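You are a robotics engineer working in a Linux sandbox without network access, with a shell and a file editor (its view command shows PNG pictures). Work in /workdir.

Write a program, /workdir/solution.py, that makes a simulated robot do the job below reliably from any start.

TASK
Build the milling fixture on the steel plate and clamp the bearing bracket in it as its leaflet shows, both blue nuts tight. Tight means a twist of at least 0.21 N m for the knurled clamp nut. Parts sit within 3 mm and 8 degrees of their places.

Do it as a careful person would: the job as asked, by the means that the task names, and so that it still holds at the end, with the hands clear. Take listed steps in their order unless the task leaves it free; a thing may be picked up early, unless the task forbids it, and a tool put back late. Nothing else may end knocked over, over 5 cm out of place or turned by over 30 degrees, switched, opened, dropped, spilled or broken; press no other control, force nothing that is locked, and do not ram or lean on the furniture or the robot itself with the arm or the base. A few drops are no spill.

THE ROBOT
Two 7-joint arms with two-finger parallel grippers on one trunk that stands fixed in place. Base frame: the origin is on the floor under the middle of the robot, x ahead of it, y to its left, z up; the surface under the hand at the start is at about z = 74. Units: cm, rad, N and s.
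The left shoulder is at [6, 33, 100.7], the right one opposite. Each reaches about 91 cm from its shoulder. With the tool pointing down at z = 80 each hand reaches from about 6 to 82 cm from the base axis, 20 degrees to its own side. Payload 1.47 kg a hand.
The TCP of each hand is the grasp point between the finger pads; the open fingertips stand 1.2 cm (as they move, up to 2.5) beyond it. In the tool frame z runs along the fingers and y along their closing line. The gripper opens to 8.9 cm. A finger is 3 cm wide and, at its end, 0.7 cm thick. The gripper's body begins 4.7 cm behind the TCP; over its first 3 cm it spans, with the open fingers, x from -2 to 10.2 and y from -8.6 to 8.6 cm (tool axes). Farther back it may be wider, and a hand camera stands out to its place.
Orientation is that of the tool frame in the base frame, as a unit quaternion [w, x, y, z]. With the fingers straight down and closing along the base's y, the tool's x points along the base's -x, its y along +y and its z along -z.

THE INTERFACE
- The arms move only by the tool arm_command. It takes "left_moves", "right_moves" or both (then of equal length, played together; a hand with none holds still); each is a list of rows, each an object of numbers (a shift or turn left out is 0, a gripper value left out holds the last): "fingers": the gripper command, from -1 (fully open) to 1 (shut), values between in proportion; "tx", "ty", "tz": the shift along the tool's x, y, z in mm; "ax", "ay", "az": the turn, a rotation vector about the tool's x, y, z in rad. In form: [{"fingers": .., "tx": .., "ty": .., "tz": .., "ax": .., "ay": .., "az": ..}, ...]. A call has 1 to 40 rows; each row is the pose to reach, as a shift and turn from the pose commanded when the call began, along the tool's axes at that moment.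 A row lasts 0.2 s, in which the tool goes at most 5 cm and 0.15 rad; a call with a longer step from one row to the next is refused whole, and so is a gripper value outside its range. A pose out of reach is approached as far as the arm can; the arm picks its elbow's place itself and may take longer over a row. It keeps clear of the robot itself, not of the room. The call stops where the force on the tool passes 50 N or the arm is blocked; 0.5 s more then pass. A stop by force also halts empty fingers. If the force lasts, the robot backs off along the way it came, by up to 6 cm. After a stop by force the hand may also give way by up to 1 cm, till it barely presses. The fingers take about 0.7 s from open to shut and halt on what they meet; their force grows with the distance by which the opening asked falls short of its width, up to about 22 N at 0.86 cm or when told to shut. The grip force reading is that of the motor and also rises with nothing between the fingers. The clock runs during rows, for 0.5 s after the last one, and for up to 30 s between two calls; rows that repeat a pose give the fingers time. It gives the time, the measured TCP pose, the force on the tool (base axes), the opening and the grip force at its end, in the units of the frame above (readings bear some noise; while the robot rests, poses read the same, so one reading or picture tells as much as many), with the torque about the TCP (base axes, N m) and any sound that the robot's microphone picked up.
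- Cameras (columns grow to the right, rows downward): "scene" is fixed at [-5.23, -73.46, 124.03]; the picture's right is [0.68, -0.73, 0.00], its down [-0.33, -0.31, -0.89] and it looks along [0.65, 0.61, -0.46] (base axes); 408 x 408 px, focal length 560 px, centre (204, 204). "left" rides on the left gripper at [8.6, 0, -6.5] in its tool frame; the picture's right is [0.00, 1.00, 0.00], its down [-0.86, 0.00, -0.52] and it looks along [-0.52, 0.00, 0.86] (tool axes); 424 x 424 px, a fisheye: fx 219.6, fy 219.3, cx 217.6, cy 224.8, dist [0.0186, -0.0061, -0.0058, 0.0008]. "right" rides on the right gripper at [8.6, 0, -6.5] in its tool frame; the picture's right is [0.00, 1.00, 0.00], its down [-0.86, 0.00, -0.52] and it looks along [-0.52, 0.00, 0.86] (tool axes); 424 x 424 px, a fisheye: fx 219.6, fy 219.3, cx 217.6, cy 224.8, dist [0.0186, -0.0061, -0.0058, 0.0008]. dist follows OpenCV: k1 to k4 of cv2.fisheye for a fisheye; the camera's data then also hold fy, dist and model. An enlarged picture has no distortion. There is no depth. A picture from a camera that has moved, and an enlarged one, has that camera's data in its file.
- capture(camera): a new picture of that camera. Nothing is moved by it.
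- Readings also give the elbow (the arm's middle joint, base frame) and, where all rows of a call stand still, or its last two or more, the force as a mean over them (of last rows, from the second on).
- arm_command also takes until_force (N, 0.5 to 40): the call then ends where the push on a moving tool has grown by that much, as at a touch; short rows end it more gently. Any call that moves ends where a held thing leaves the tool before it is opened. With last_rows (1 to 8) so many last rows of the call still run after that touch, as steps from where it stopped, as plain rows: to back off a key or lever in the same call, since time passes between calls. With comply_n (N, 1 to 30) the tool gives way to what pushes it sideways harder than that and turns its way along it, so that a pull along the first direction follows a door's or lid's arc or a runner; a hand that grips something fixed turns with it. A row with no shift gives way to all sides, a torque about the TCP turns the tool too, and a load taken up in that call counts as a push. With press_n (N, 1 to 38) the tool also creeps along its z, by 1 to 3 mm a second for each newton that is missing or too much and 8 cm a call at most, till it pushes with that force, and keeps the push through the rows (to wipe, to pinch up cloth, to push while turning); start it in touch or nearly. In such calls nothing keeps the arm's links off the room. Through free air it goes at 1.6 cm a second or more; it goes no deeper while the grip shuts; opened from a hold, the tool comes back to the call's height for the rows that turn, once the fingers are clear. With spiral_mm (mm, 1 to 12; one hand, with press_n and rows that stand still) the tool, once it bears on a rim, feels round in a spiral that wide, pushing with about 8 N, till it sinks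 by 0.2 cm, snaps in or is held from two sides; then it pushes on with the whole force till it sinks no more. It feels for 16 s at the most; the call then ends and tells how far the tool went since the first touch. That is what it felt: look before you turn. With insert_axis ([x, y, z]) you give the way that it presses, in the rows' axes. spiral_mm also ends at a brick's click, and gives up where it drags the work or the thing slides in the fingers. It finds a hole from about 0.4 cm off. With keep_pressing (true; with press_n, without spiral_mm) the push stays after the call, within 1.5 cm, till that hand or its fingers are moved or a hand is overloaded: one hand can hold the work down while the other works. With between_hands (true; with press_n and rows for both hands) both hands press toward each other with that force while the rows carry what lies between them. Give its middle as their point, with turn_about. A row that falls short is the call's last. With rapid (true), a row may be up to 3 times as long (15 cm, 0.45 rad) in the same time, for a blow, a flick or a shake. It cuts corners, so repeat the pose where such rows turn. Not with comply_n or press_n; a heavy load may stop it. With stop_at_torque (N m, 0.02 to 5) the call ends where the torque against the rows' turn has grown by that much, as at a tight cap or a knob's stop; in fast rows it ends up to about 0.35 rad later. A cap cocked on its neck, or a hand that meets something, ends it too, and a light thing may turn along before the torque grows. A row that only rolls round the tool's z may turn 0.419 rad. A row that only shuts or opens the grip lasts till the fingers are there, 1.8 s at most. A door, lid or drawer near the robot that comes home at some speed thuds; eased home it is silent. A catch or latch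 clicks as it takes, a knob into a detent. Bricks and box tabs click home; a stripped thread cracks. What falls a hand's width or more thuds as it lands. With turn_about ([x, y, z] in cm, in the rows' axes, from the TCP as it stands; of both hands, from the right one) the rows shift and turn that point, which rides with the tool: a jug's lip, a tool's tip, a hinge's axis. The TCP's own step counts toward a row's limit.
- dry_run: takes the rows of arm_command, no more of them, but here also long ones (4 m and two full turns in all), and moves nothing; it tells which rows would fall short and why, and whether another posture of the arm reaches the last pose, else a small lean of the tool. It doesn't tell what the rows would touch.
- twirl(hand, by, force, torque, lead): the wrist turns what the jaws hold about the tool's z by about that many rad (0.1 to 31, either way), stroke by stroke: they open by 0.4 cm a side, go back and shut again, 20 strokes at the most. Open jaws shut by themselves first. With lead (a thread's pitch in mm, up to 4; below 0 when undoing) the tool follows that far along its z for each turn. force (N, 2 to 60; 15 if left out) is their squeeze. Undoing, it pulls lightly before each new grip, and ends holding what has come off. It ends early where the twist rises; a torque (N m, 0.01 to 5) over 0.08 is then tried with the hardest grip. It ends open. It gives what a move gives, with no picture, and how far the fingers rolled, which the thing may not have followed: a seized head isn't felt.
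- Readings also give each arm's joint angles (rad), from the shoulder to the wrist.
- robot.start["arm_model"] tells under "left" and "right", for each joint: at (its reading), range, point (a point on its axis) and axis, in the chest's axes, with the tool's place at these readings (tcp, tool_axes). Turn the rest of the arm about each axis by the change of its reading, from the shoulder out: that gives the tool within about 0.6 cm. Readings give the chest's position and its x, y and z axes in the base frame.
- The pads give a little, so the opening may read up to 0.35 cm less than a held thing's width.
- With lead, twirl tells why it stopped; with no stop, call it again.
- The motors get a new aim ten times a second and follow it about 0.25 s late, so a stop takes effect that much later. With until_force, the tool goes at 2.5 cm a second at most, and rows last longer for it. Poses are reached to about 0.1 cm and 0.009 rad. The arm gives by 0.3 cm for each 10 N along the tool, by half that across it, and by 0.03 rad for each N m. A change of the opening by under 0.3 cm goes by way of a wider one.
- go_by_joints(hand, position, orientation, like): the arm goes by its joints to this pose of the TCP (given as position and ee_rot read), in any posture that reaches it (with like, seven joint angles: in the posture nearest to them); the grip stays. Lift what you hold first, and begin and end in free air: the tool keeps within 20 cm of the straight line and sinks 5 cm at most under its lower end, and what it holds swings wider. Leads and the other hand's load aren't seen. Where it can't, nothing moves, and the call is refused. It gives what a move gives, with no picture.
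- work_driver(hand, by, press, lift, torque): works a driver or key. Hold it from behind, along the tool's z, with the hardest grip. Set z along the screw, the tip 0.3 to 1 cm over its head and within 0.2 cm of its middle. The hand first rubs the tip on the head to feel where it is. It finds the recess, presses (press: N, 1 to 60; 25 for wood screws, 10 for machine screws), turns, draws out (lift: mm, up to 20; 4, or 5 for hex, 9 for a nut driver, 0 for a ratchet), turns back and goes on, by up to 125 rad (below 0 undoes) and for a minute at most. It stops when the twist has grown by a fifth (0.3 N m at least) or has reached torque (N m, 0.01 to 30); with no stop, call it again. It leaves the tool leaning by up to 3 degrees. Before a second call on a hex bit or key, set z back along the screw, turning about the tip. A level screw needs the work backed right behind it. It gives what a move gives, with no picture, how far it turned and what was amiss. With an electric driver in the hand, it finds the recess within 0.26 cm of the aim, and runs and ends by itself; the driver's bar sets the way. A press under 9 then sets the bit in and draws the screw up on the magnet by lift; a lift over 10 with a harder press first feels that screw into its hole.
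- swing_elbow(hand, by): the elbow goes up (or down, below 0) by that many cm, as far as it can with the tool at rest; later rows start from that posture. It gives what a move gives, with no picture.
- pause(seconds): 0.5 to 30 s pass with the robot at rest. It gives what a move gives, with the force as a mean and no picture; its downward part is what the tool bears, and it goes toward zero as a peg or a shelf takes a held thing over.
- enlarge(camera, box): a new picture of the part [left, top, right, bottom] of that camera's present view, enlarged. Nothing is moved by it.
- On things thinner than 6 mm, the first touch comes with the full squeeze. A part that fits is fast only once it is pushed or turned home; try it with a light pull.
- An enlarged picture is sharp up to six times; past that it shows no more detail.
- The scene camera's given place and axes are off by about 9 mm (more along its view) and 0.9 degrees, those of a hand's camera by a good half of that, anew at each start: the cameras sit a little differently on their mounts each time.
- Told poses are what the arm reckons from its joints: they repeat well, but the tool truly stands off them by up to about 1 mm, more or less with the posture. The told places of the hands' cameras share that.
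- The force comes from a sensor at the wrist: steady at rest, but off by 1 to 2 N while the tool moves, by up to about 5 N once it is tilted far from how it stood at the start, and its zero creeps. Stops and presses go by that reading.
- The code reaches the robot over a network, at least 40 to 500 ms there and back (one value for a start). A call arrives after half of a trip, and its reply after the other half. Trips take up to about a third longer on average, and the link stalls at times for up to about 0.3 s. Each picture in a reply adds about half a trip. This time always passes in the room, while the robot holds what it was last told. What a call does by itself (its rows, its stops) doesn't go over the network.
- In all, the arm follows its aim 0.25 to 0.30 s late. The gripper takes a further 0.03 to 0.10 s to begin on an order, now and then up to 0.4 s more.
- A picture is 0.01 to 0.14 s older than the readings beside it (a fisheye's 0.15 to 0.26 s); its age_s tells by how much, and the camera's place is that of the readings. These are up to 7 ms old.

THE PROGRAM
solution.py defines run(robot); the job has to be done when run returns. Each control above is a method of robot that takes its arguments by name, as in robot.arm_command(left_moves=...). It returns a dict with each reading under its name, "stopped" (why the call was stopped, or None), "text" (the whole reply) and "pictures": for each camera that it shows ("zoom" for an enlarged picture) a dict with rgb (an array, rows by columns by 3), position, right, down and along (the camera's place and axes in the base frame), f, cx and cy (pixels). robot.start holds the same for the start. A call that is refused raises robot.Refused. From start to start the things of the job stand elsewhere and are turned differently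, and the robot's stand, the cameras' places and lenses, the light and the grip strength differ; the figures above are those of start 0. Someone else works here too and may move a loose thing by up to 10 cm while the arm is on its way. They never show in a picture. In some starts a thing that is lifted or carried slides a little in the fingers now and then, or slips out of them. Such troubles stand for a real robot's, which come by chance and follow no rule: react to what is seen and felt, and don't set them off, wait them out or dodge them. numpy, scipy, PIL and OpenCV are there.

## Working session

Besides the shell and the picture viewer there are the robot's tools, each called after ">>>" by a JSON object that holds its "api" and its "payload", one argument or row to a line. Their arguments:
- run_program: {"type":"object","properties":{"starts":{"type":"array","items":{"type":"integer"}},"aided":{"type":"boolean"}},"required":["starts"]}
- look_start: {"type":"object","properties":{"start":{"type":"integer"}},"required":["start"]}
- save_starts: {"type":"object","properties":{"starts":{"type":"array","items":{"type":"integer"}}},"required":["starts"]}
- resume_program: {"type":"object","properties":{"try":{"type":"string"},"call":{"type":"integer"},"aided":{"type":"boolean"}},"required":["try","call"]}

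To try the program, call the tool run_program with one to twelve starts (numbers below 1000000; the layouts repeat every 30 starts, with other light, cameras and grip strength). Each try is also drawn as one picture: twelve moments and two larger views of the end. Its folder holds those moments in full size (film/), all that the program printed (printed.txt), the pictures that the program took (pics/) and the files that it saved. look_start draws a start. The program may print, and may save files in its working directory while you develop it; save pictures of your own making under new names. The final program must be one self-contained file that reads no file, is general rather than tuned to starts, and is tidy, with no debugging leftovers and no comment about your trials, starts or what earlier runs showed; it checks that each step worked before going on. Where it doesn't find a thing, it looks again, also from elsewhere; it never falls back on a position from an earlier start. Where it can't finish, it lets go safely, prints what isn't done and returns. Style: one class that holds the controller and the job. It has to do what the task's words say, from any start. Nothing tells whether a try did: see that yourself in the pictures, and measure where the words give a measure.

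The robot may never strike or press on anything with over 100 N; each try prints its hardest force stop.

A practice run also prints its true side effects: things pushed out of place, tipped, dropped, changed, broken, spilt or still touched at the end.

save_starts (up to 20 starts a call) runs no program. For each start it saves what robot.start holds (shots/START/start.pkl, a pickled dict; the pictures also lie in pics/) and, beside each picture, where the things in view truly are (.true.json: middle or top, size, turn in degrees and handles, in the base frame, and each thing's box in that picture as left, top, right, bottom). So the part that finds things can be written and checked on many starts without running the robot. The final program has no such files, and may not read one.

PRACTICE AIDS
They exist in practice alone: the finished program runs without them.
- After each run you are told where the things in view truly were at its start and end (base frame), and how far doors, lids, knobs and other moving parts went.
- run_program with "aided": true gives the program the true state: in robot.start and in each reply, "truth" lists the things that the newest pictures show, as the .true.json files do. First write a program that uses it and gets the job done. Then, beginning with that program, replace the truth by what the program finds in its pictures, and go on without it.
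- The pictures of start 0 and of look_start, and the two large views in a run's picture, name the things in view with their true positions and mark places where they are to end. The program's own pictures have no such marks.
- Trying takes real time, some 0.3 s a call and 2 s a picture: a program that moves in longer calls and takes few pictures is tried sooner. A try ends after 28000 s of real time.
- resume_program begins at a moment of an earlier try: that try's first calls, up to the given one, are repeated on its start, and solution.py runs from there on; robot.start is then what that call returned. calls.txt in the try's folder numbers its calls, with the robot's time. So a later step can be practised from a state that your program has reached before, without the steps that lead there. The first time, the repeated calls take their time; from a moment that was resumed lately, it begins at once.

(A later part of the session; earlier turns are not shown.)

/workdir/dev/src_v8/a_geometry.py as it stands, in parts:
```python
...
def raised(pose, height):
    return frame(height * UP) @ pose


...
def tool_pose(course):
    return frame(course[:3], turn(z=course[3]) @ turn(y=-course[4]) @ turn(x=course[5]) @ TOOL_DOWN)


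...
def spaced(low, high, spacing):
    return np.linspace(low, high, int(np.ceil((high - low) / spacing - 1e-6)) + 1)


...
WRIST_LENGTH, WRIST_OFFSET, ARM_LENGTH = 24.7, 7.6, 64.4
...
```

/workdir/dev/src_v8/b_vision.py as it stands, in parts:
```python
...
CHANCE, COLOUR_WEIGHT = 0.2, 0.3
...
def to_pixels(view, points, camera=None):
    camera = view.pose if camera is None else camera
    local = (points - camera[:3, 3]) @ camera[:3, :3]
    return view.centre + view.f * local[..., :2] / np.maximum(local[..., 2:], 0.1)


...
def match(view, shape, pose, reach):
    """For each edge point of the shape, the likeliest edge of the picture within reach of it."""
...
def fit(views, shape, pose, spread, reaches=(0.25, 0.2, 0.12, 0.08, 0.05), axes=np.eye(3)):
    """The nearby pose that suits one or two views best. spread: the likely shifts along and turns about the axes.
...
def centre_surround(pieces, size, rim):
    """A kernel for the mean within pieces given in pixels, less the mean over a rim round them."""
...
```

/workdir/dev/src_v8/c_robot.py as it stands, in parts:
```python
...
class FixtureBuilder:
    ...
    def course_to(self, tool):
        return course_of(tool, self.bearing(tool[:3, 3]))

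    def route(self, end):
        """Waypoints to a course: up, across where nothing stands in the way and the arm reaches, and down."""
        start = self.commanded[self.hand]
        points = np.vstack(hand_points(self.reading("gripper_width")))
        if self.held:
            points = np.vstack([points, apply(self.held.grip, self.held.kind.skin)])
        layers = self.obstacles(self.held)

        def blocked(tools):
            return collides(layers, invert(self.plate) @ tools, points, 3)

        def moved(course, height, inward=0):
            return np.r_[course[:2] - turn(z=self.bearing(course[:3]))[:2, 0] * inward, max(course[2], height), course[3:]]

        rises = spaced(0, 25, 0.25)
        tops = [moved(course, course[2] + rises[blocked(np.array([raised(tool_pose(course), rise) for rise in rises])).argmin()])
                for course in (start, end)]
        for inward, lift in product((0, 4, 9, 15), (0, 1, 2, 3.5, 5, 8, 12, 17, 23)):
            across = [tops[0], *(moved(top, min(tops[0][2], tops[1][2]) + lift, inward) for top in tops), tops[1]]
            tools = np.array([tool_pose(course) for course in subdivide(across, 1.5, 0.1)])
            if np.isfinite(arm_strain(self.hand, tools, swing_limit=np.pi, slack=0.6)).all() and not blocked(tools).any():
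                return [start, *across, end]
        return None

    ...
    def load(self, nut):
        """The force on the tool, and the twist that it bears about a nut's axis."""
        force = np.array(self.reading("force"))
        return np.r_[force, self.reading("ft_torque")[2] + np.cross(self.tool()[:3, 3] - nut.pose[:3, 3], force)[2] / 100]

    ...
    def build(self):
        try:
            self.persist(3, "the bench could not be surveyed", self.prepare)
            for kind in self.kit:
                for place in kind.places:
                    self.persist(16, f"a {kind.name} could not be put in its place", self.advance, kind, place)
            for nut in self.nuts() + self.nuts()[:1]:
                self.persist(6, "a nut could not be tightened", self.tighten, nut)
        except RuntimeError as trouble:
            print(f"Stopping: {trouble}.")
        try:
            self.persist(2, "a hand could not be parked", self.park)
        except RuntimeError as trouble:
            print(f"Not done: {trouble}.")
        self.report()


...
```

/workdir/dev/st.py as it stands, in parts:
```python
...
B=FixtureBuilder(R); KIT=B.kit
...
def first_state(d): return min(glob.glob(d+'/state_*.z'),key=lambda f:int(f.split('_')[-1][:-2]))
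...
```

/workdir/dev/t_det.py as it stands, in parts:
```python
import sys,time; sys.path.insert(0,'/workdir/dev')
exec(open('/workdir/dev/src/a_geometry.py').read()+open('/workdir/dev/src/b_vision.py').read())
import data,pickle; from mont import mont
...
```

```bash
cd /workdir; grep -v "ODD {'stops so far': [0-9]*}" runs/022_start384/log.txt | grep -v 'shows#' | awk '/^\[ *(3[5-9][0-9]|[4-6][0-9][0-9]|7[89][0-9]|8[0-4][0-9]) /' | grep -v 'saved state' | cut -c1-230 | head -120
```

```text
[ 354 c192] shows_in_place pad[70.24  5.9  76.9 ] T0 => True  cpu0.2
[ 354 c192] insert [-4.  -1.7  0.1] T0 =>   cpu1.4
[ 354 c192] advance pad [-4.  -1.7  0.1] T0 => True  cpu5.0
[ 354 c192] plan pad [4.  0.  0.1] T0 => pad[75.82 36.62 75.3 ] T0 left cost 1.4 w1.8 tool [75.41 36.62 78.16  0.    0.17 -0.  ] rest -  cpu0.8
[ 362 c198]      arm_command {'until_force': 6} -> [75.43 36.58 78.16] F [0.7 0.  0.1] M [-0.01  0.14  0.  ] w 2.87 g 0.0 | None
[ 364 c198] reach_for pad[75.8  36.61 75.31] T0 left cost 1.4 w1.8 tool [75.41 36.62 78.16  0.    0.17 -0.  ] rest - => [75.4  36.61 80.68] T170  cpu0.4
[ 365 c199] way_out pad[75.8  36.61 75.31] T0 => [0. 0. 0.] T0  cpu0.0
[ 365 c200]      arm_command {'until_force': 12} -> [75.41 36.64 80.67] F [ 0.6 -0.1 -0.5] M [ 0.01  0.11 -0.01] w 1.77 g 27.3 | None
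[ 367 c200] lift pad[75.8  36.61 75.31] T0 [75.4  36.61 80.68] T170 => True  cpu0.0
[ 367 c200] pick pad[75.8  36.61 75.31] T0 left cost 1.4 w1.8 tool [75.41 36.62 78.16  0.    0.17 -0.  ] rest - =>  grip [-0.13  0.    2.87] axis [ 0.17 -0.   -0.98] w 1.77 F [ 0.6 -0.1 -0.5] cpu0.4
[ 367 c202]      arm_command {} -> [72.04  3.86 87.7 ] F [-0.8 -2.6 -0.5] M [ 0.22 -0.02  0.  ] w 0.0 g 22.5 | stopped in row 12 (left hand): the held thing left the tool; the comma
[ 372 c203] !! carry [71.95 -2.1  76.9 ] T0 2.0 0.0 RAISED the rest pad slipped out of the fingers
[ 384 c215] identify pad [74.72 23.58 77.4 ] =>   cpu4.8
[ 384 c215] search pad [4.  0.  0.1] T0 =>   cpu5.4
[ 384 c215] plan pad [4.  0.  0.1] T0 => pad[74.22 22.77 77.78] T0 left cost 1.4 w1.8 tool [73.83 22.88 80.64 -0.26  0.17 -0.  ] rest -  cpu0.9
[ 393 c219] reach_for pad[74.22 22.77 77.78] T0 left cost 1.4 w1.8 tool [73.83 22.88 80.64 -0.26  0.17 -0.  ] rest - =>   cpu0.1
[ 393 c219] !! pick pad[74.22 22.77 77.78] T0 left cost 1.4 w1.8 tool [73.83 22.88 80.64 -0.26  0.17 -0.  ] rest - RAISED the rest pad is not as it was
[ 405 c231] identify pad [69.92 30.01 77.4 ] =>   cpu3.8
[ 405 c231] search pad [4.  0.  0.1] T0 =>   cpu4.4
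[ 405 c231] plan pad [4.  0.  0.1] T0 => pad[69.87 29.98 77.38] T90 left cost 7.1 w1.8 tool [70.16 29.51 79.33  2.13  0.   -0.  ] rest [58.94  7.88 75.7 ] T90  cpu3.1
[ 419 c237]      arm_command {'until_force': 6} -> [70.1  29.49 79.31] F [0.  0.3 0.4] M [-0.05  0.02  0.  ] w 2.87 g 0.0 | None
[ 421 c237] reach_for pad[69.8  29.96 77.38] T90 left cost 7.1 w1.8 tool [70.16 29.51 79.33  2.13  0.   -0.  ] rest [58.94  7.88 75.7 ] T90 => [70.09 29.49 81.98] T180  cpu0.4
[ 422 c238] way_out pad[69.8  29.96 77.38] T90 => [0. 0. 0.] T0  cpu0.0
[ 422 c239]      arm_command {'until_force': 12} -> [70.05 29.5  81.97] F [ 0.2  0.3 -0.1] M [-0.04  0.05  0.  ] w 1.8 g 27.9 | None
[ 424 c239] lift pad[69.8  29.96 77.38] T90 [70.09 29.49 81.98] T180 => True  cpu0.0
[ 424 c239] pick pad[69.8  29.96 77.38] T90 left cost 7.1 w1.8 tool [70.16 29.51 79.33  2.13  0.   -0.  ] rest [58.94  7.88 75.7 ] T90 =>  grip [0.56 0.   1.93] axis [-1. -0. -0.] w 1.80 F [ 0.2  0.3 -0.1] cpu0.4
[ 431 c241] carry [58.94  7.88 75.7 ] T90 1.5 0.0 => [58.94  7.88 75.7 ] T90 course [58.52  8.28 79.15 -0.78 -0.   -0.  ] cpu0.2
[ 431 c242] check_hold => 0.12 grip [ 0.5  -0.12  1.96] axis [-1. -0.  0.] w 1.80 cpu0.8
[ 431 c242] aim [58.94  7.88 75.7 ] T90 => [58.5   8.15 77.66] T180 course [58.5   8.15 77.66 -0.78 -0.   -0.  ] cpu0.0
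[ 433 c244]      arm_command {'until_force': 3} -> [58.4   8.17 77.72] F [0.2 0.4 0.1] M [-0.06  0.04 -0.01] w 1.8 g 27.9 | stopped in row 10 (left hand): the force on the tool changed by as muc
[ 444 c252] identify pad [58.84  7.9  75.8 ] =>   cpu6.4
[ 444 c252] set_down [58.94  7.88 75.7 ] T90 =>   cpu7.5
[ 444 c252] advance pad [4.  0.  0.1] T0 => True  cpu15.4
[ 444 c252] plan pad [4.  0.  0.1] T0 => pad[58.38  7.47 75.7 ] T90 left cost 5.2 w1.8 tool [56.99  8.85 77.68 -0.78  0.87 -0.  ] rest [58.94  7.88 76.1 ] T0  cpu2.9
[ 459 c258]      arm_command {'until_force': 6} -> [57.05  8.82 77.72] F [ 1.7 -0.1 -1.2] M [-0.08  0.09 -0.17] w 2.84 g 0.0 | None
[ 461 c258] reach_for pad[58.38  7.46 75.71] T90 left cost 5.2 w1.8 tool [56.99  8.85 77.68 -0.78  0.87 -0.  ] rest [58.94  7.88 76.1 ] T0 => [56.99  8.85 80.4 ] T130  cpu0.5
[ 462 c259] way_out pad[58.38  7.46 75.71] T90 => [0. 0. 0.] T0  cpu0.0
[ 462 c260]      arm_command {'until_force': 12} -> [56.98  8.74 80.42] F [ 1.8  0.1 -1.6] M [-0.1   0.11 -0.19] w 1.77 g 28.0 | None
[ 464 c260] lift pad[58.38  7.46 75.71] T90 [56.99  8.85 80.4 ] T130 => True  cpu0.0
[ 464 c260] pick pad[58.38  7.46 75.71] T90 left cost 5.2 w1.8 tool [56.99  8.85 77.68 -0.78  0.87 -0.  ] rest [58.94  7.88 76.1 ] T0 =>  grip [-0.32  0.    2.75] axis [-0.64 -0.   -0.77] w 1.77 F [ 1.8  0.1 -1.6] cpu0.5
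[ 470 c262] carry [58.94  7.88 76.1 ] T0 1.5 0.0 => [58.94  7.88 76.1 ] T0 course [60.36  9.31 79.51  0.79 -0.69  0.  ] cpu0.2
[ 470 c263] check_hold => 0.03 grip [-0.33 -0.03  2.72] axis [-0.64 -0.   -0.77] w 1.77 cpu0.9
[ 470 c263] aim [58.94  7.88 76.1 ] T0 => [60.38  9.28 77.97] T140 course [60.38  9.28 77.97  0.79 -0.7   0.  ] cpu0.0
[ 472 c265]      arm_command {'until_force': 3} -> [60.38  9.32 78.05] F [-2.3  1.4  1.3] M [-0.09 -0.32  0.28] w 1.77 g 27.5 | stopped in row 12 (left hand): the force on the tool changed by as muc
[ 485 c273] identify pad [58.95  7.92 75.8 ] =>   cpu5.8
[ 485 c273] set_down [58.94  7.88 76.1 ] T0 =>   cpu6.8
[ 485 c273] advance pad [4.  0.  0.1] T0 => True  cpu10.2
[ 485 c273] plan pad [4.  0.  0.1] T0 => pad[59.    7.88 76.1 ] T0 right cost 1.3 w1.8 tool [59.15  8.03 78.87  0.79  0.17 -0.  ] rest -  cpu2.4
[ 498 c277]      go_by_joints {'hand': 'left', 'position': [45.0, 56.0, 100.0], 'orientation': [0.0, 0.9650925008813304, 0.2619092681495244, 0.0], 'like': [-0.53, 0.1, 0, 1.9, 0, 1.3, 0]} -> [ 45.    56.04 100.04] F [0.4 0.2 0.1] 
[ 500 c277] unwind =>   cpu0.0
[ 508 c283]      arm_command {'until_force': 6} -> [59.03  7.88 78.89] F [ 0.1 -0.1 -0.2] M [0.03 0.04 0.01] w 2.87 g 0.0 | None
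[ 510 c283] reach_for pad[58.91  7.66 76.1 ] T0 right cost 1.3 w1.8 tool [59.15  8.03 78.87  0.79  0.17 -0.  ] rest - => [59.06  7.81 81.37] T170  cpu0.5
[ 512 c284] way_out pad[58.91  7.66 76.1 ] T0 => [0. 0. 0.] T0  cpu0.0
[ 512 c285]      arm_command {'until_force': 12} -> [59.01  7.79 81.44] F [-0.3 -0.3 -0.4] M [ 0.05 -0.02  0.  ] w 1.8 g 27.7 | None
[ 513 c285] lift pad[58.91  7.66 76.1 ] T0 [59.06  7.81 81.37] T170 => True  cpu0.0
[ 513 c285] pick pad[58.91  7.66 76.1 ] T0 right cost 1.3 w1.8 tool [59.15  8.03 78.87  0.79  0.17 -0.  ] rest - =>  grip [-0.72  0.    2.71] axis [ 0.17 -0.   -0.99] w 1.80 F [-0.3 -0.3 -0.4] cpu0.6
[ 513 c287]      arm_command {} -> [72.07 -1.93 81.66] F [ 0.1 -0.4 -0.3] M [0.08 0.02 0.01] w 0.0 g 22.6 | stopped in row 11 (right hand): the held thing left the tool; the comm
[ 518 c288] !! carry [71.95 -2.1  76.9 ] T0 2.0 0.0 RAISED the rest pad slipped out of the fingers
[ 531 c300] identify pad [70.14  0.42 77.8 ] =>   cpu5.3
[ 531 c300] search pad [4.  0.  0.1] T0 =>   cpu6.0
[ 531 c300] plan pad [4.  0.  0.1] T0 => pad[70.12  0.34 78.1 ] T180 left cost 10.5 w1.0 tool [68.42 -0.64 80.15 -2.62 -0.7  -0.  ] rest [58.94  7.88 75.7 ] T90  cpu13.1
[ 564 c308]      arm_command {'until_force': 6} -> [68.49 -0.44 80.18] F [ 2.7 -0.8 -1.1] M [0.16 0.25 0.19] w 2.09 g 0.1 | None
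[ 566 c308] reach_for pad[70.2   0.51 78.14] T180 left cost 10.5 w1.0 tool [68.42 -0.64 80.15 -2.62 -0.7  -0.  ] rest [58.94  7.88 75.7 ] T90 => [68.51 -0.47 83.34] T140  cpu0.5
[ 567 c309] way_out pad[70.2   0.51 78.14] T180 => [0. 0. 0.] T0  cpu0.0
[ 567 c310]      arm_command {'until_force': 12} -> [68.51 -0.47 83.24] F [ 2.7 -0.8 -1.6] M [0.14 0.24 0.19] w 0.99 g 28.2 | None
[ 570 c310] lift pad[70.2   0.51 78.14] T180 [68.51 -0.47 83.34] T140 => True  cpu0.0
[ 570 c310] pick pad[70.2   0.51 78.14] T180 left cost 10.5 w1.0 tool [68.42 -0.64 80.15 -2.62 -0.7  -0.  ] rest [58.94  7.88 75.7 ] T90 =>  grip [-0.2   0.    2.82] axis [0.64 0.   0.77] w 0.99 F [ 2.7 -0.8 -1.6] cpu0.5
[ 575 c312] carry [58.94  7.88 75.7 ] T90 1.5 0.0 => [58.94  7.88 75.7 ] T90 course [57.49  9.32 79.16 -0.78  0.87  0.  ] cpu0.2
[ 575 c313] check_hold => 0.15 grip [-0.11 -0.11  2.87] axis [0.65 0.   0.76] w 0.99 cpu0.6
[ 575 c313] aim [58.94  7.88 75.7 ] T90 => [57.37  9.29 77.66] T131 course [57.37  9.29 77.66 -0.78  0.86 -0.  ] cpu0.0
[ 577 c315]      arm_command {'until_force': 3} -> [57.37  9.3  77.81] F [ 1.9  0.1 -0.2] M [-0.07  0.12 -0.17] w 0.99 g 28.3 | stopped in row 10 (left hand): the force on the tool changed by as muc
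[ 589 c323] identify pad [58.94  7.9  75.8 ] =>   cpu5.3
[ 589 c323] set_down [58.94  7.88 75.7 ] T90 =>   cpu6.2
[ 589 c323] advance pad [4.  0.  0.1] T0 => True  cpu25.8
[ 589 c323] plan pad [4.  0.  0.1] T0 => pad[58.88  7.83 75.7 ] T90 right cost 6.6 w1.8 tool [60.12  6.62 77.73 -0.77 -0.53 -0.  ] rest [58.94  7.88 76.1 ] T0  cpu2.7
[ 611 c333]      arm_command {'until_force': 6} -> [60.05  6.38 77.71] F [ 0.2 -0.2  0.2] M [0.06 0.03 0.  ] w 2.87 g 0.1 | None
[ 613 c333] reach_for pad[58.78  7.58 75.68] T90 right cost 6.6 w1.8 tool [60.12  6.62 77.73 -0.77 -0.53 -0.  ] rest [58.94  7.88 76.1 ] T0 => [60.02  6.38 80.53] T150  cpu0.5
[ 614 c334] way_out pad[58.78  7.58 75.68] T90 => [0. 0. 0.] T0  cpu0.0
[ 614 c335]      arm_command {'until_force': 12} -> [60.06  6.36 80.53] F [ 0.3 -0.5 -0.7] M [ 0.09  0.05 -0.02] w 1.8 g 27.9 | None
[ 616 c335] lift pad[58.78  7.58 75.68] T90 [60.02  6.38 80.53] T150 => True  cpu0.0
[ 616 c335] pick pad[58.78  7.58 75.68] T90 right cost 6.6 w1.8 tool [60.12  6.62 77.73 -0.77 -0.53 -0.  ] rest [58.94  7.88 76.1 ] T0 =>  grip [-0.49  0.    2.63] axis [ 0.87  0.01 -0.5 ] w 1.80 F [ 0.3 -0.5 -0.7] cpu0.6
[ 623 c338] !! carry [58.94  7.88 76.1 ] T0 1.5 0.0 RAISED the rest pad slipped out of the fingers
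[ 631 c343]      go_by_joints {'hand': 'right', 'position': [45.0, -56.0, 100.0], 'orientation': [0.0, 0.9650925008813304, -0.2619092681495244, 0.0], 'like': [-0.53, 0.1, 0, 1.9, 0, 1.3, 0]} -> [ 44.99 -55.99  99.98] F [ 0.  -0.5 
[ 633 c343] unwind =>   cpu0.0
[ 646 c355] identify pad [58.93  8.21 75.8 ] =>   cpu4.7
[ 646 c355] search pad [4.  0.  0.1] T0 =>   cpu5.5
[ 646 c355] plan pad [4.  0.  0.1] T0 => pad[58.87  8.17 76.1 ] T0 right cost 1.3 w1.8 tool [59.03  8.32 78.87  0.79  0.17 -0.  ] rest -  cpu2.1
[ 665 c363]      arm_command {'until_force': 6} -> [58.95  8.13 78.83] F [ 0.3 -0.1  0.1] M [0.03 0.07 0.01] w 2.87 g 0.1 | None
[ 667 c363] reach_for pad[58.78  7.98 76.1 ] T0 right cost 1.3 w1.8 tool [59.03  8.32 78.87  0.79  0.17 -0.  ] rest - => [58.93  8.13 81.37] T170  cpu0.5
[ 668 c364] way_out pad[58.78  7.98 76.1 ] T0 => [0. 0. 0.] T0  cpu0.0
[ 668 c365]      arm_command {'until_force': 12} -> [58.94  8.13 81.39] F [-0.3 -0.1 -0.6] M [ 0.03 -0.03 -0.01] w 1.8 g 27.9 | None
[ 670 c365] lift pad[58.78  7.98 76.1 ] T0 [58.93  8.13 81.37] T170 => True  cpu0.0
[ 670 c365] pick pad[58.78  7.98 76.1 ] T0 right cost 1.3 w1.8 tool [59.03  8.32 78.87  0.79  0.17 -0.  ] rest - =>  grip [-0.7   0.    2.65] axis [ 0.17  0.   -0.98] w 1.80 F [-0.3 -0.1 -0.6] cpu0.5
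[ 673 c367] carry [71.95 -2.1  76.9 ] T0 2.0 0.0 => [71.95 -2.1  76.9 ] T0 course [72.09 -1.93 81.62  0.87  0.18 -0.  ] cpu0.2
[ 673 c368] check_hold => 0.04 grip [-0.74  0.01  2.65] axis [ 0.18  0.   -0.98] w 1.80 cpu0.7
[ 673 c369] plate_as_seen => [71.95  1.89 76.84] T0 shift [-0.   -0.01  0.03] rot [0.01 0.05 0.03] cpu0.3
[ 673 c369] aim [71.95 -2.11 76.93] T0 => [72.11 -1.9  79.68] T170 course [72.11 -1.9  79.68  0.87  0.18 -0.  ] cpu0.0
[ 676 c371]      arm_command {'until_force': 6} -> [72.15 -1.87 79.67] F [-2.2 -0.9  4.1] M [-0.01  0.06  0.  ] w 1.8 g 28.0 | None
[ 683 c374] shows_in_place pad[71.95 -2.1  76.9 ] T0 => True  cpu0.3
[ 683 c374] insert [4.  0.  0.1] T0 =>   cpu1.5
[ 683 c374] advance pad [4.  0.  0.1] T0 => True  cpu9.6
[ 683 c374] plan pin [1.2  1.8  0.95] T0 => pin[69.85 38.43 76.15] T0 left cost 1.1 w1.0 tool [69.51 38.43 79.01  0.    0.17 -0.  ] rest -  cpu2.6
[ 697 c382]      arm_command {'until_force': 6} -> [69.53 38.4  79.01] F [1.2 0.1 0.1] M [-0.02  0.19 -0.02] w 2.03 g 0.0 | None
[ 783 c434] shows_in_place post[71.93 12.5  77.75] T0 => True  cpu0.2
[ 783 c434] insert [-10.6    0.     0.95] T0 =>   cpu1.2
[ 783 c434] advance post [-10.6    0.     0.95] T0 => True  cpu5.2
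[ 783 c434] plan post [10.6   0.    0.95] T0 => post[64.15 38.43 76.15] T0 left cost 1.5 w2.0 tool [64.6  38.43 78.32  0.    0.35 -0.  ] rest -  cpu1.3
[ 791 c440]      arm_command {'until_force': 6} -> [64.56 38.43 78.33] F [ 2.  -0.1 -0.1] M [ 0.02  0.27 -0.01] w 3.04 g 0.0 | None
[ 794 c440] reach_for post[64.09 38.44 76.17] T0 left cost 1.5 w2.0 tool [64.6  38.43 78.32  0.    0.35 -0.  ] rest - => [64.53 38.44 82.23] T160  cpu0.3
[ 795 c441] way_out post[64.09 38.44 76.17] T0 => [0. 0. 0.] T0  cpu0.0
[ 795 c442]      arm_command {'until_force': 12} -> [64.48 38.42 82.21] F [ 1.9 -0.1 -0.5] M [ 0.03  0.26 -0.02] w 2.0 g 27.3 | None
[ 797 c442] lift post[64.09 38.44 76.17] T0 [64.53 38.44 82.23] T160 => True  cpu0.0
[ 797 c442] pick post[64.09 38.44 76.17] T0 left cost 1.5 w2.0 tool [64.6  38.43 78.32  0.    0.35 -0.  ] rest - =>  grip [-1.19  0.    1.87] axis [ 0.34 -0.   -0.94] w 2.00 F [ 1.9 -0.1 -0.5] cpu0.4
[ 802 c444] carry [71.96 -8.7  77.75] T0 2.0 0.0 => [71.96 -8.7  77.75] T0 course [72.22 -9.1  81.9  -0.95  0.35  0.  ] cpu0.2
[ 802 c445] check_hold => 0.39 grip [-1.33 -0.15  1.89] axis [ 0.24 -0.   -0.97] w 2.00 cpu0.5
[ 802 c445] !! carry [71.96 -8.7  77.75] T0 2.0 0.0 RAISED the arm cannot bring the heel post there
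[ 806 c447] carry [58.94  7.88 76.95] T0 1.5 => [58.94  7.88 76.95] T0 course [59.64  7.39 80.59 -0.43  0.24  0.  ] cpu0.2
[ 806 c447] aim [58.94  7.88 76.95] T0 => [59.65  7.39 79.1 ] T166 course [59.65  7.39 79.1  -0.43  0.24  0.  ] cpu0.0
[ 807 c449]      arm_command {'until_force': 3} -> [59.66  7.36 79.06] F [1.7 0.1 0.5] M [-0.02  0.22 -0.04] w 2.0 g 28.0 | stopped in row 28 (left hand): the force on the tool changed by as muc
[ 822 c457] identify post [58.95  7.85 75.8 ] =>   cpu4.9
```

```bash
cd /workdir; sed -i 's/self.persist(16, f"a {kind.name}/self.persist(20, f"a {kind.name}/' dev/src/c_robot.py; dev/build.sh clean; python3 - <<'E'
import ast,re,collections
src=open('/workdir/solution.py').read(); t=ast.parse(src)
used=collections.Counter(n.id for n in ast.walk(t) if isinstance(n,ast.Name) and isinstance(n.ctx,ast.Load))
attrs=collections.Counter(n.attr for n in ast.walk(t) if isinstance(n,ast.Attribute) and isinstance(n.ctx,ast.Load))
for n in t.body:
    if isinstance(n,ast.FunctionDef) and not used[n.name]: print('unused fn',n.name)
    if isinstance(n,ast.Assign):
        for x in ast.walk(n.targets[0]):
            if isinstance(x,ast.Name) and not used[x.id]: print('unused const',x.id)
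    if isinstance(n,ast.ClassDef):
        print('class',n.name)
        for m in n.body:
            if isinstance(m,ast.FunctionDef) and not attrs[m.name]: print('unused method',m.name)
for f in ast.walk(t):
    if isinstance(f,ast.FunctionDef):
        loads={n.id for n in ast.walk(f) if isinstance(n,ast.Name) and isinstance(n.ctx,ast.Load)}
        st={n.id for n in ast.walk(f) if isinstance(n,ast.Name) and isinstance(n.ctx,ast.Store)}|{a.arg for a in f.args.args}
        u=st-loads-{'_','self'}
        if u: print('unused local',f.name,u)
kw={k.arg for n in ast.walk(t) if isinstance(n,ast.Call) and getattr(n.func,'id','')=='Record' for k in n.keywords if k.arg}
print('unused fields',[k for k in kw if not attrs[k]])
print('long',[(i+1,len(l)) for i,l in enumerate(src.splitlines()) if len(l)>128])
print([l.strip() for l in src.splitlines() if '#' in l and '-----' not in l])
print(re.findall(r'.*(?:open\(|pickle|truth|debug|trial|TODO|import).*',src))
E
md5sum solution.py
```

```text
1694 /workdir/solution.py
class FixtureBuilder
unused method __init__
unused fn run
unused fields []
long [(223, 130), (490, 130), (496, 131), (498, 129), (559, 130), (865, 129)]
['# A shape has edges (points with their tangents), convex pieces and a test for what lies inside it.', '# A turned shape also has flanks: its profile, from which the outline for any eye is worked out.', 'self.plate = frame((65, 0, PLATE_TOP), turn(z=-np.pi / 2))  # straight ahead, until find_plate has seen it']
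['from contextlib import suppress', 'from itertools import product', 'from types import SimpleNamespace as Record', 'import cv2', 'import numpy as np', 'from scipy.spatial.transform import Rotation']
04f10147c852e13862e3e959007494f3  solution.py
```

```bash
cd /workdir; python3 - <<'E'
def sub(p,a,b):
    s=open(p).read(); assert s.count(a)==1,(a,s.count(a)); open(p,'w').write(s.replace(a,b))
L=open('solution.py').read().splitlines()
for i in (223,490,496,498,559,865): print(i,L[i-1])
E
```

```text
223     possible = (stretch < ARM_LENGTH + slack) & (wrist[:, 0] > 12) & (across > 15) & (swing <= swing_limit) & (tilt < 1.2 + slack)
490                      np.concatenate([m.weight for m in found]), max(reach / 2, 1.2 / found[0].scale), [*spread, 0.03, 0.03, 0.03])
496     found = [match(view, shape, pose if len(views) == 1 else fit([view], shape, pose, [0.05] * 3 + [1e-4] * 3, (0.12, 0.07)), 0.05)
498     return [(m.normals, m.weight * np.exp(-0.5 * (m.offset / max(1.2, 0.03 * m.scale)) ** 2) + CHANCE * m.hidden) for m in found]
559                 pieces = [(to_pixels(view, middle + piece @ axes.T) - to_pixels(view, middle)) * shrink for piece in shape.pieces]
865         tops = [moved(course, course[2] + rises[blocked(np.array([raised(tool_pose(course), rise) for rise in rises])).argmin()])
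```

```bash
cd /workdir; python3 - <<'E'
def sub(p,a,b):
    p='dev/src/'+p; s=open(p).read(); assert s.count(a)==1,(a,s.count(a)); open(p,'w').write(s.replace(a,b))
sub('a_geometry.py','''    possible = (stretch < ARM_LENGTH + slack) & (wrist[:, 0] > 12) & (across > 15) & (swing <= swing_limit) & (tilt < 1.2 + slack)
''','''    possible = (stretch < ARM_LENGTH + slack) & (wrist[:, 0] > 12) & (across > 15)
    possible &= (swing <= swing_limit) & (tilt < 1.2 + slack)
''')
sub('b_vision.py','''                     np.concatenate([m.weight for m in found]), max(reach / 2, 1.2 / found[0].scale), [*spread, 0.03, 0.03, 0.03])
''','''                     np.concatenate([m.weight for m in found]), max(reach / 2, 1.2 / found[0].scale),
                     [*spread, 0.03, 0.03, 0.03])
''')
sub('b_vision.py','''    found = [match(view, shape, pose if len(views) == 1 else fit([view], shape, pose, [0.05] * 3 + [1e-4] * 3, (0.12, 0.07)), 0.05)
             for view in views]
    return [(m.normals, m.weight * np.exp(-0.5 * (m.offset / max(1.2, 0.03 * m.scale)) ** 2) + CHANCE * m.hidden) for m in found]
''','''    poses = [pose if len(views) == 1 else fit([view], shape, pose, [0.05] * 3 + [1e-4] * 3, (0.12, 0.07)) for view in views]
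    found = [match(view, shape, seen, 0.05) for view, seen in zip(views, poses)]
    return [(m.normals, m.weight * np.exp(-0.5 * (m.offset / max(1.2, 0.03 * m.scale)) ** 2) + CHANCE * m.hidden)
            for m in found]
''')
sub('b_vision.py','''                pieces = [(to_pixels(view, middle + piece @ axes.T) - to_pixels(view, middle)) * shrink for piece in shape.pieces]
                stamp[2] = COLOUR_WEIGHT * size * centre_surround([piece + half for piece in pieces], stamp.shape[1:], rim)
''','''                pieces = [(to_pixels(view, middle + piece @ axes.T) - to_pixels(view, middle)) * shrink + half
                          for piece in shape.pieces]
                stamp[2] = COLOUR_WEIGHT * size * centre_surround(pieces, stamp.shape[1:], rim)
''')
sub('c_robot.py','''        rises = spaced(0, 25, 0.25)
        tops = [moved(course, course[2] + rises[blocked(np.array([raised(tool_pose(course), rise) for rise in rises])).argmin()])
                for course in (start, end)]
''','''        def clear_above(course):
            rises = spaced(0, 25, 0.25)
            tools = np.array([raised(tool_pose(course), rise) for rise in rises])
            return moved(course, course[2] + rises[blocked(tools).argmin()])

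        tops = [clear_above(start), clear_above(end)]
''')
E
dev/build.sh clean; cd dev; python3 t_one.py 021_start336 0 | tail -1; python3 - <<'E'
from st import *
d='/workdir/runs/022_start360'; load(first_state(d)); B.readings=dict(B.readings); 
print(np.array(B.route(B.course_to(tool_pose([62,-8,84,0,0.2,0])))))
E
cd ..; rm -rf dev/src_v8; cp -r dev/src dev/src_v8; md5sum solution.py
```

```text
1701 /workdir/solution.py
[ 51.27 -23.15  75.  ] [ 51.21 -23.15  75.11] [ 51.22 -23.15  75.11] [(np.float64(0.7949446342903616), np.float32(0.9522966)), (np.float64(0.8209859326782669), np.float32(0.9561256))]
[[74.02 17.99 86.   -0.3   0.    0.  ]
 [74.02 17.99 86.   -0.3   0.    0.  ]
 [74.02 17.99 86.   -0.3   0.    0.  ]
 [62.   -8.   85.    0.    0.2   0.  ]
 [62.   -8.   84.    0.    0.2   0.  ]
 [62.   -8.   84.    0.    0.2   0.  ]]
4395461a5d519eb160d618a63f6cbc72  solution.py
```

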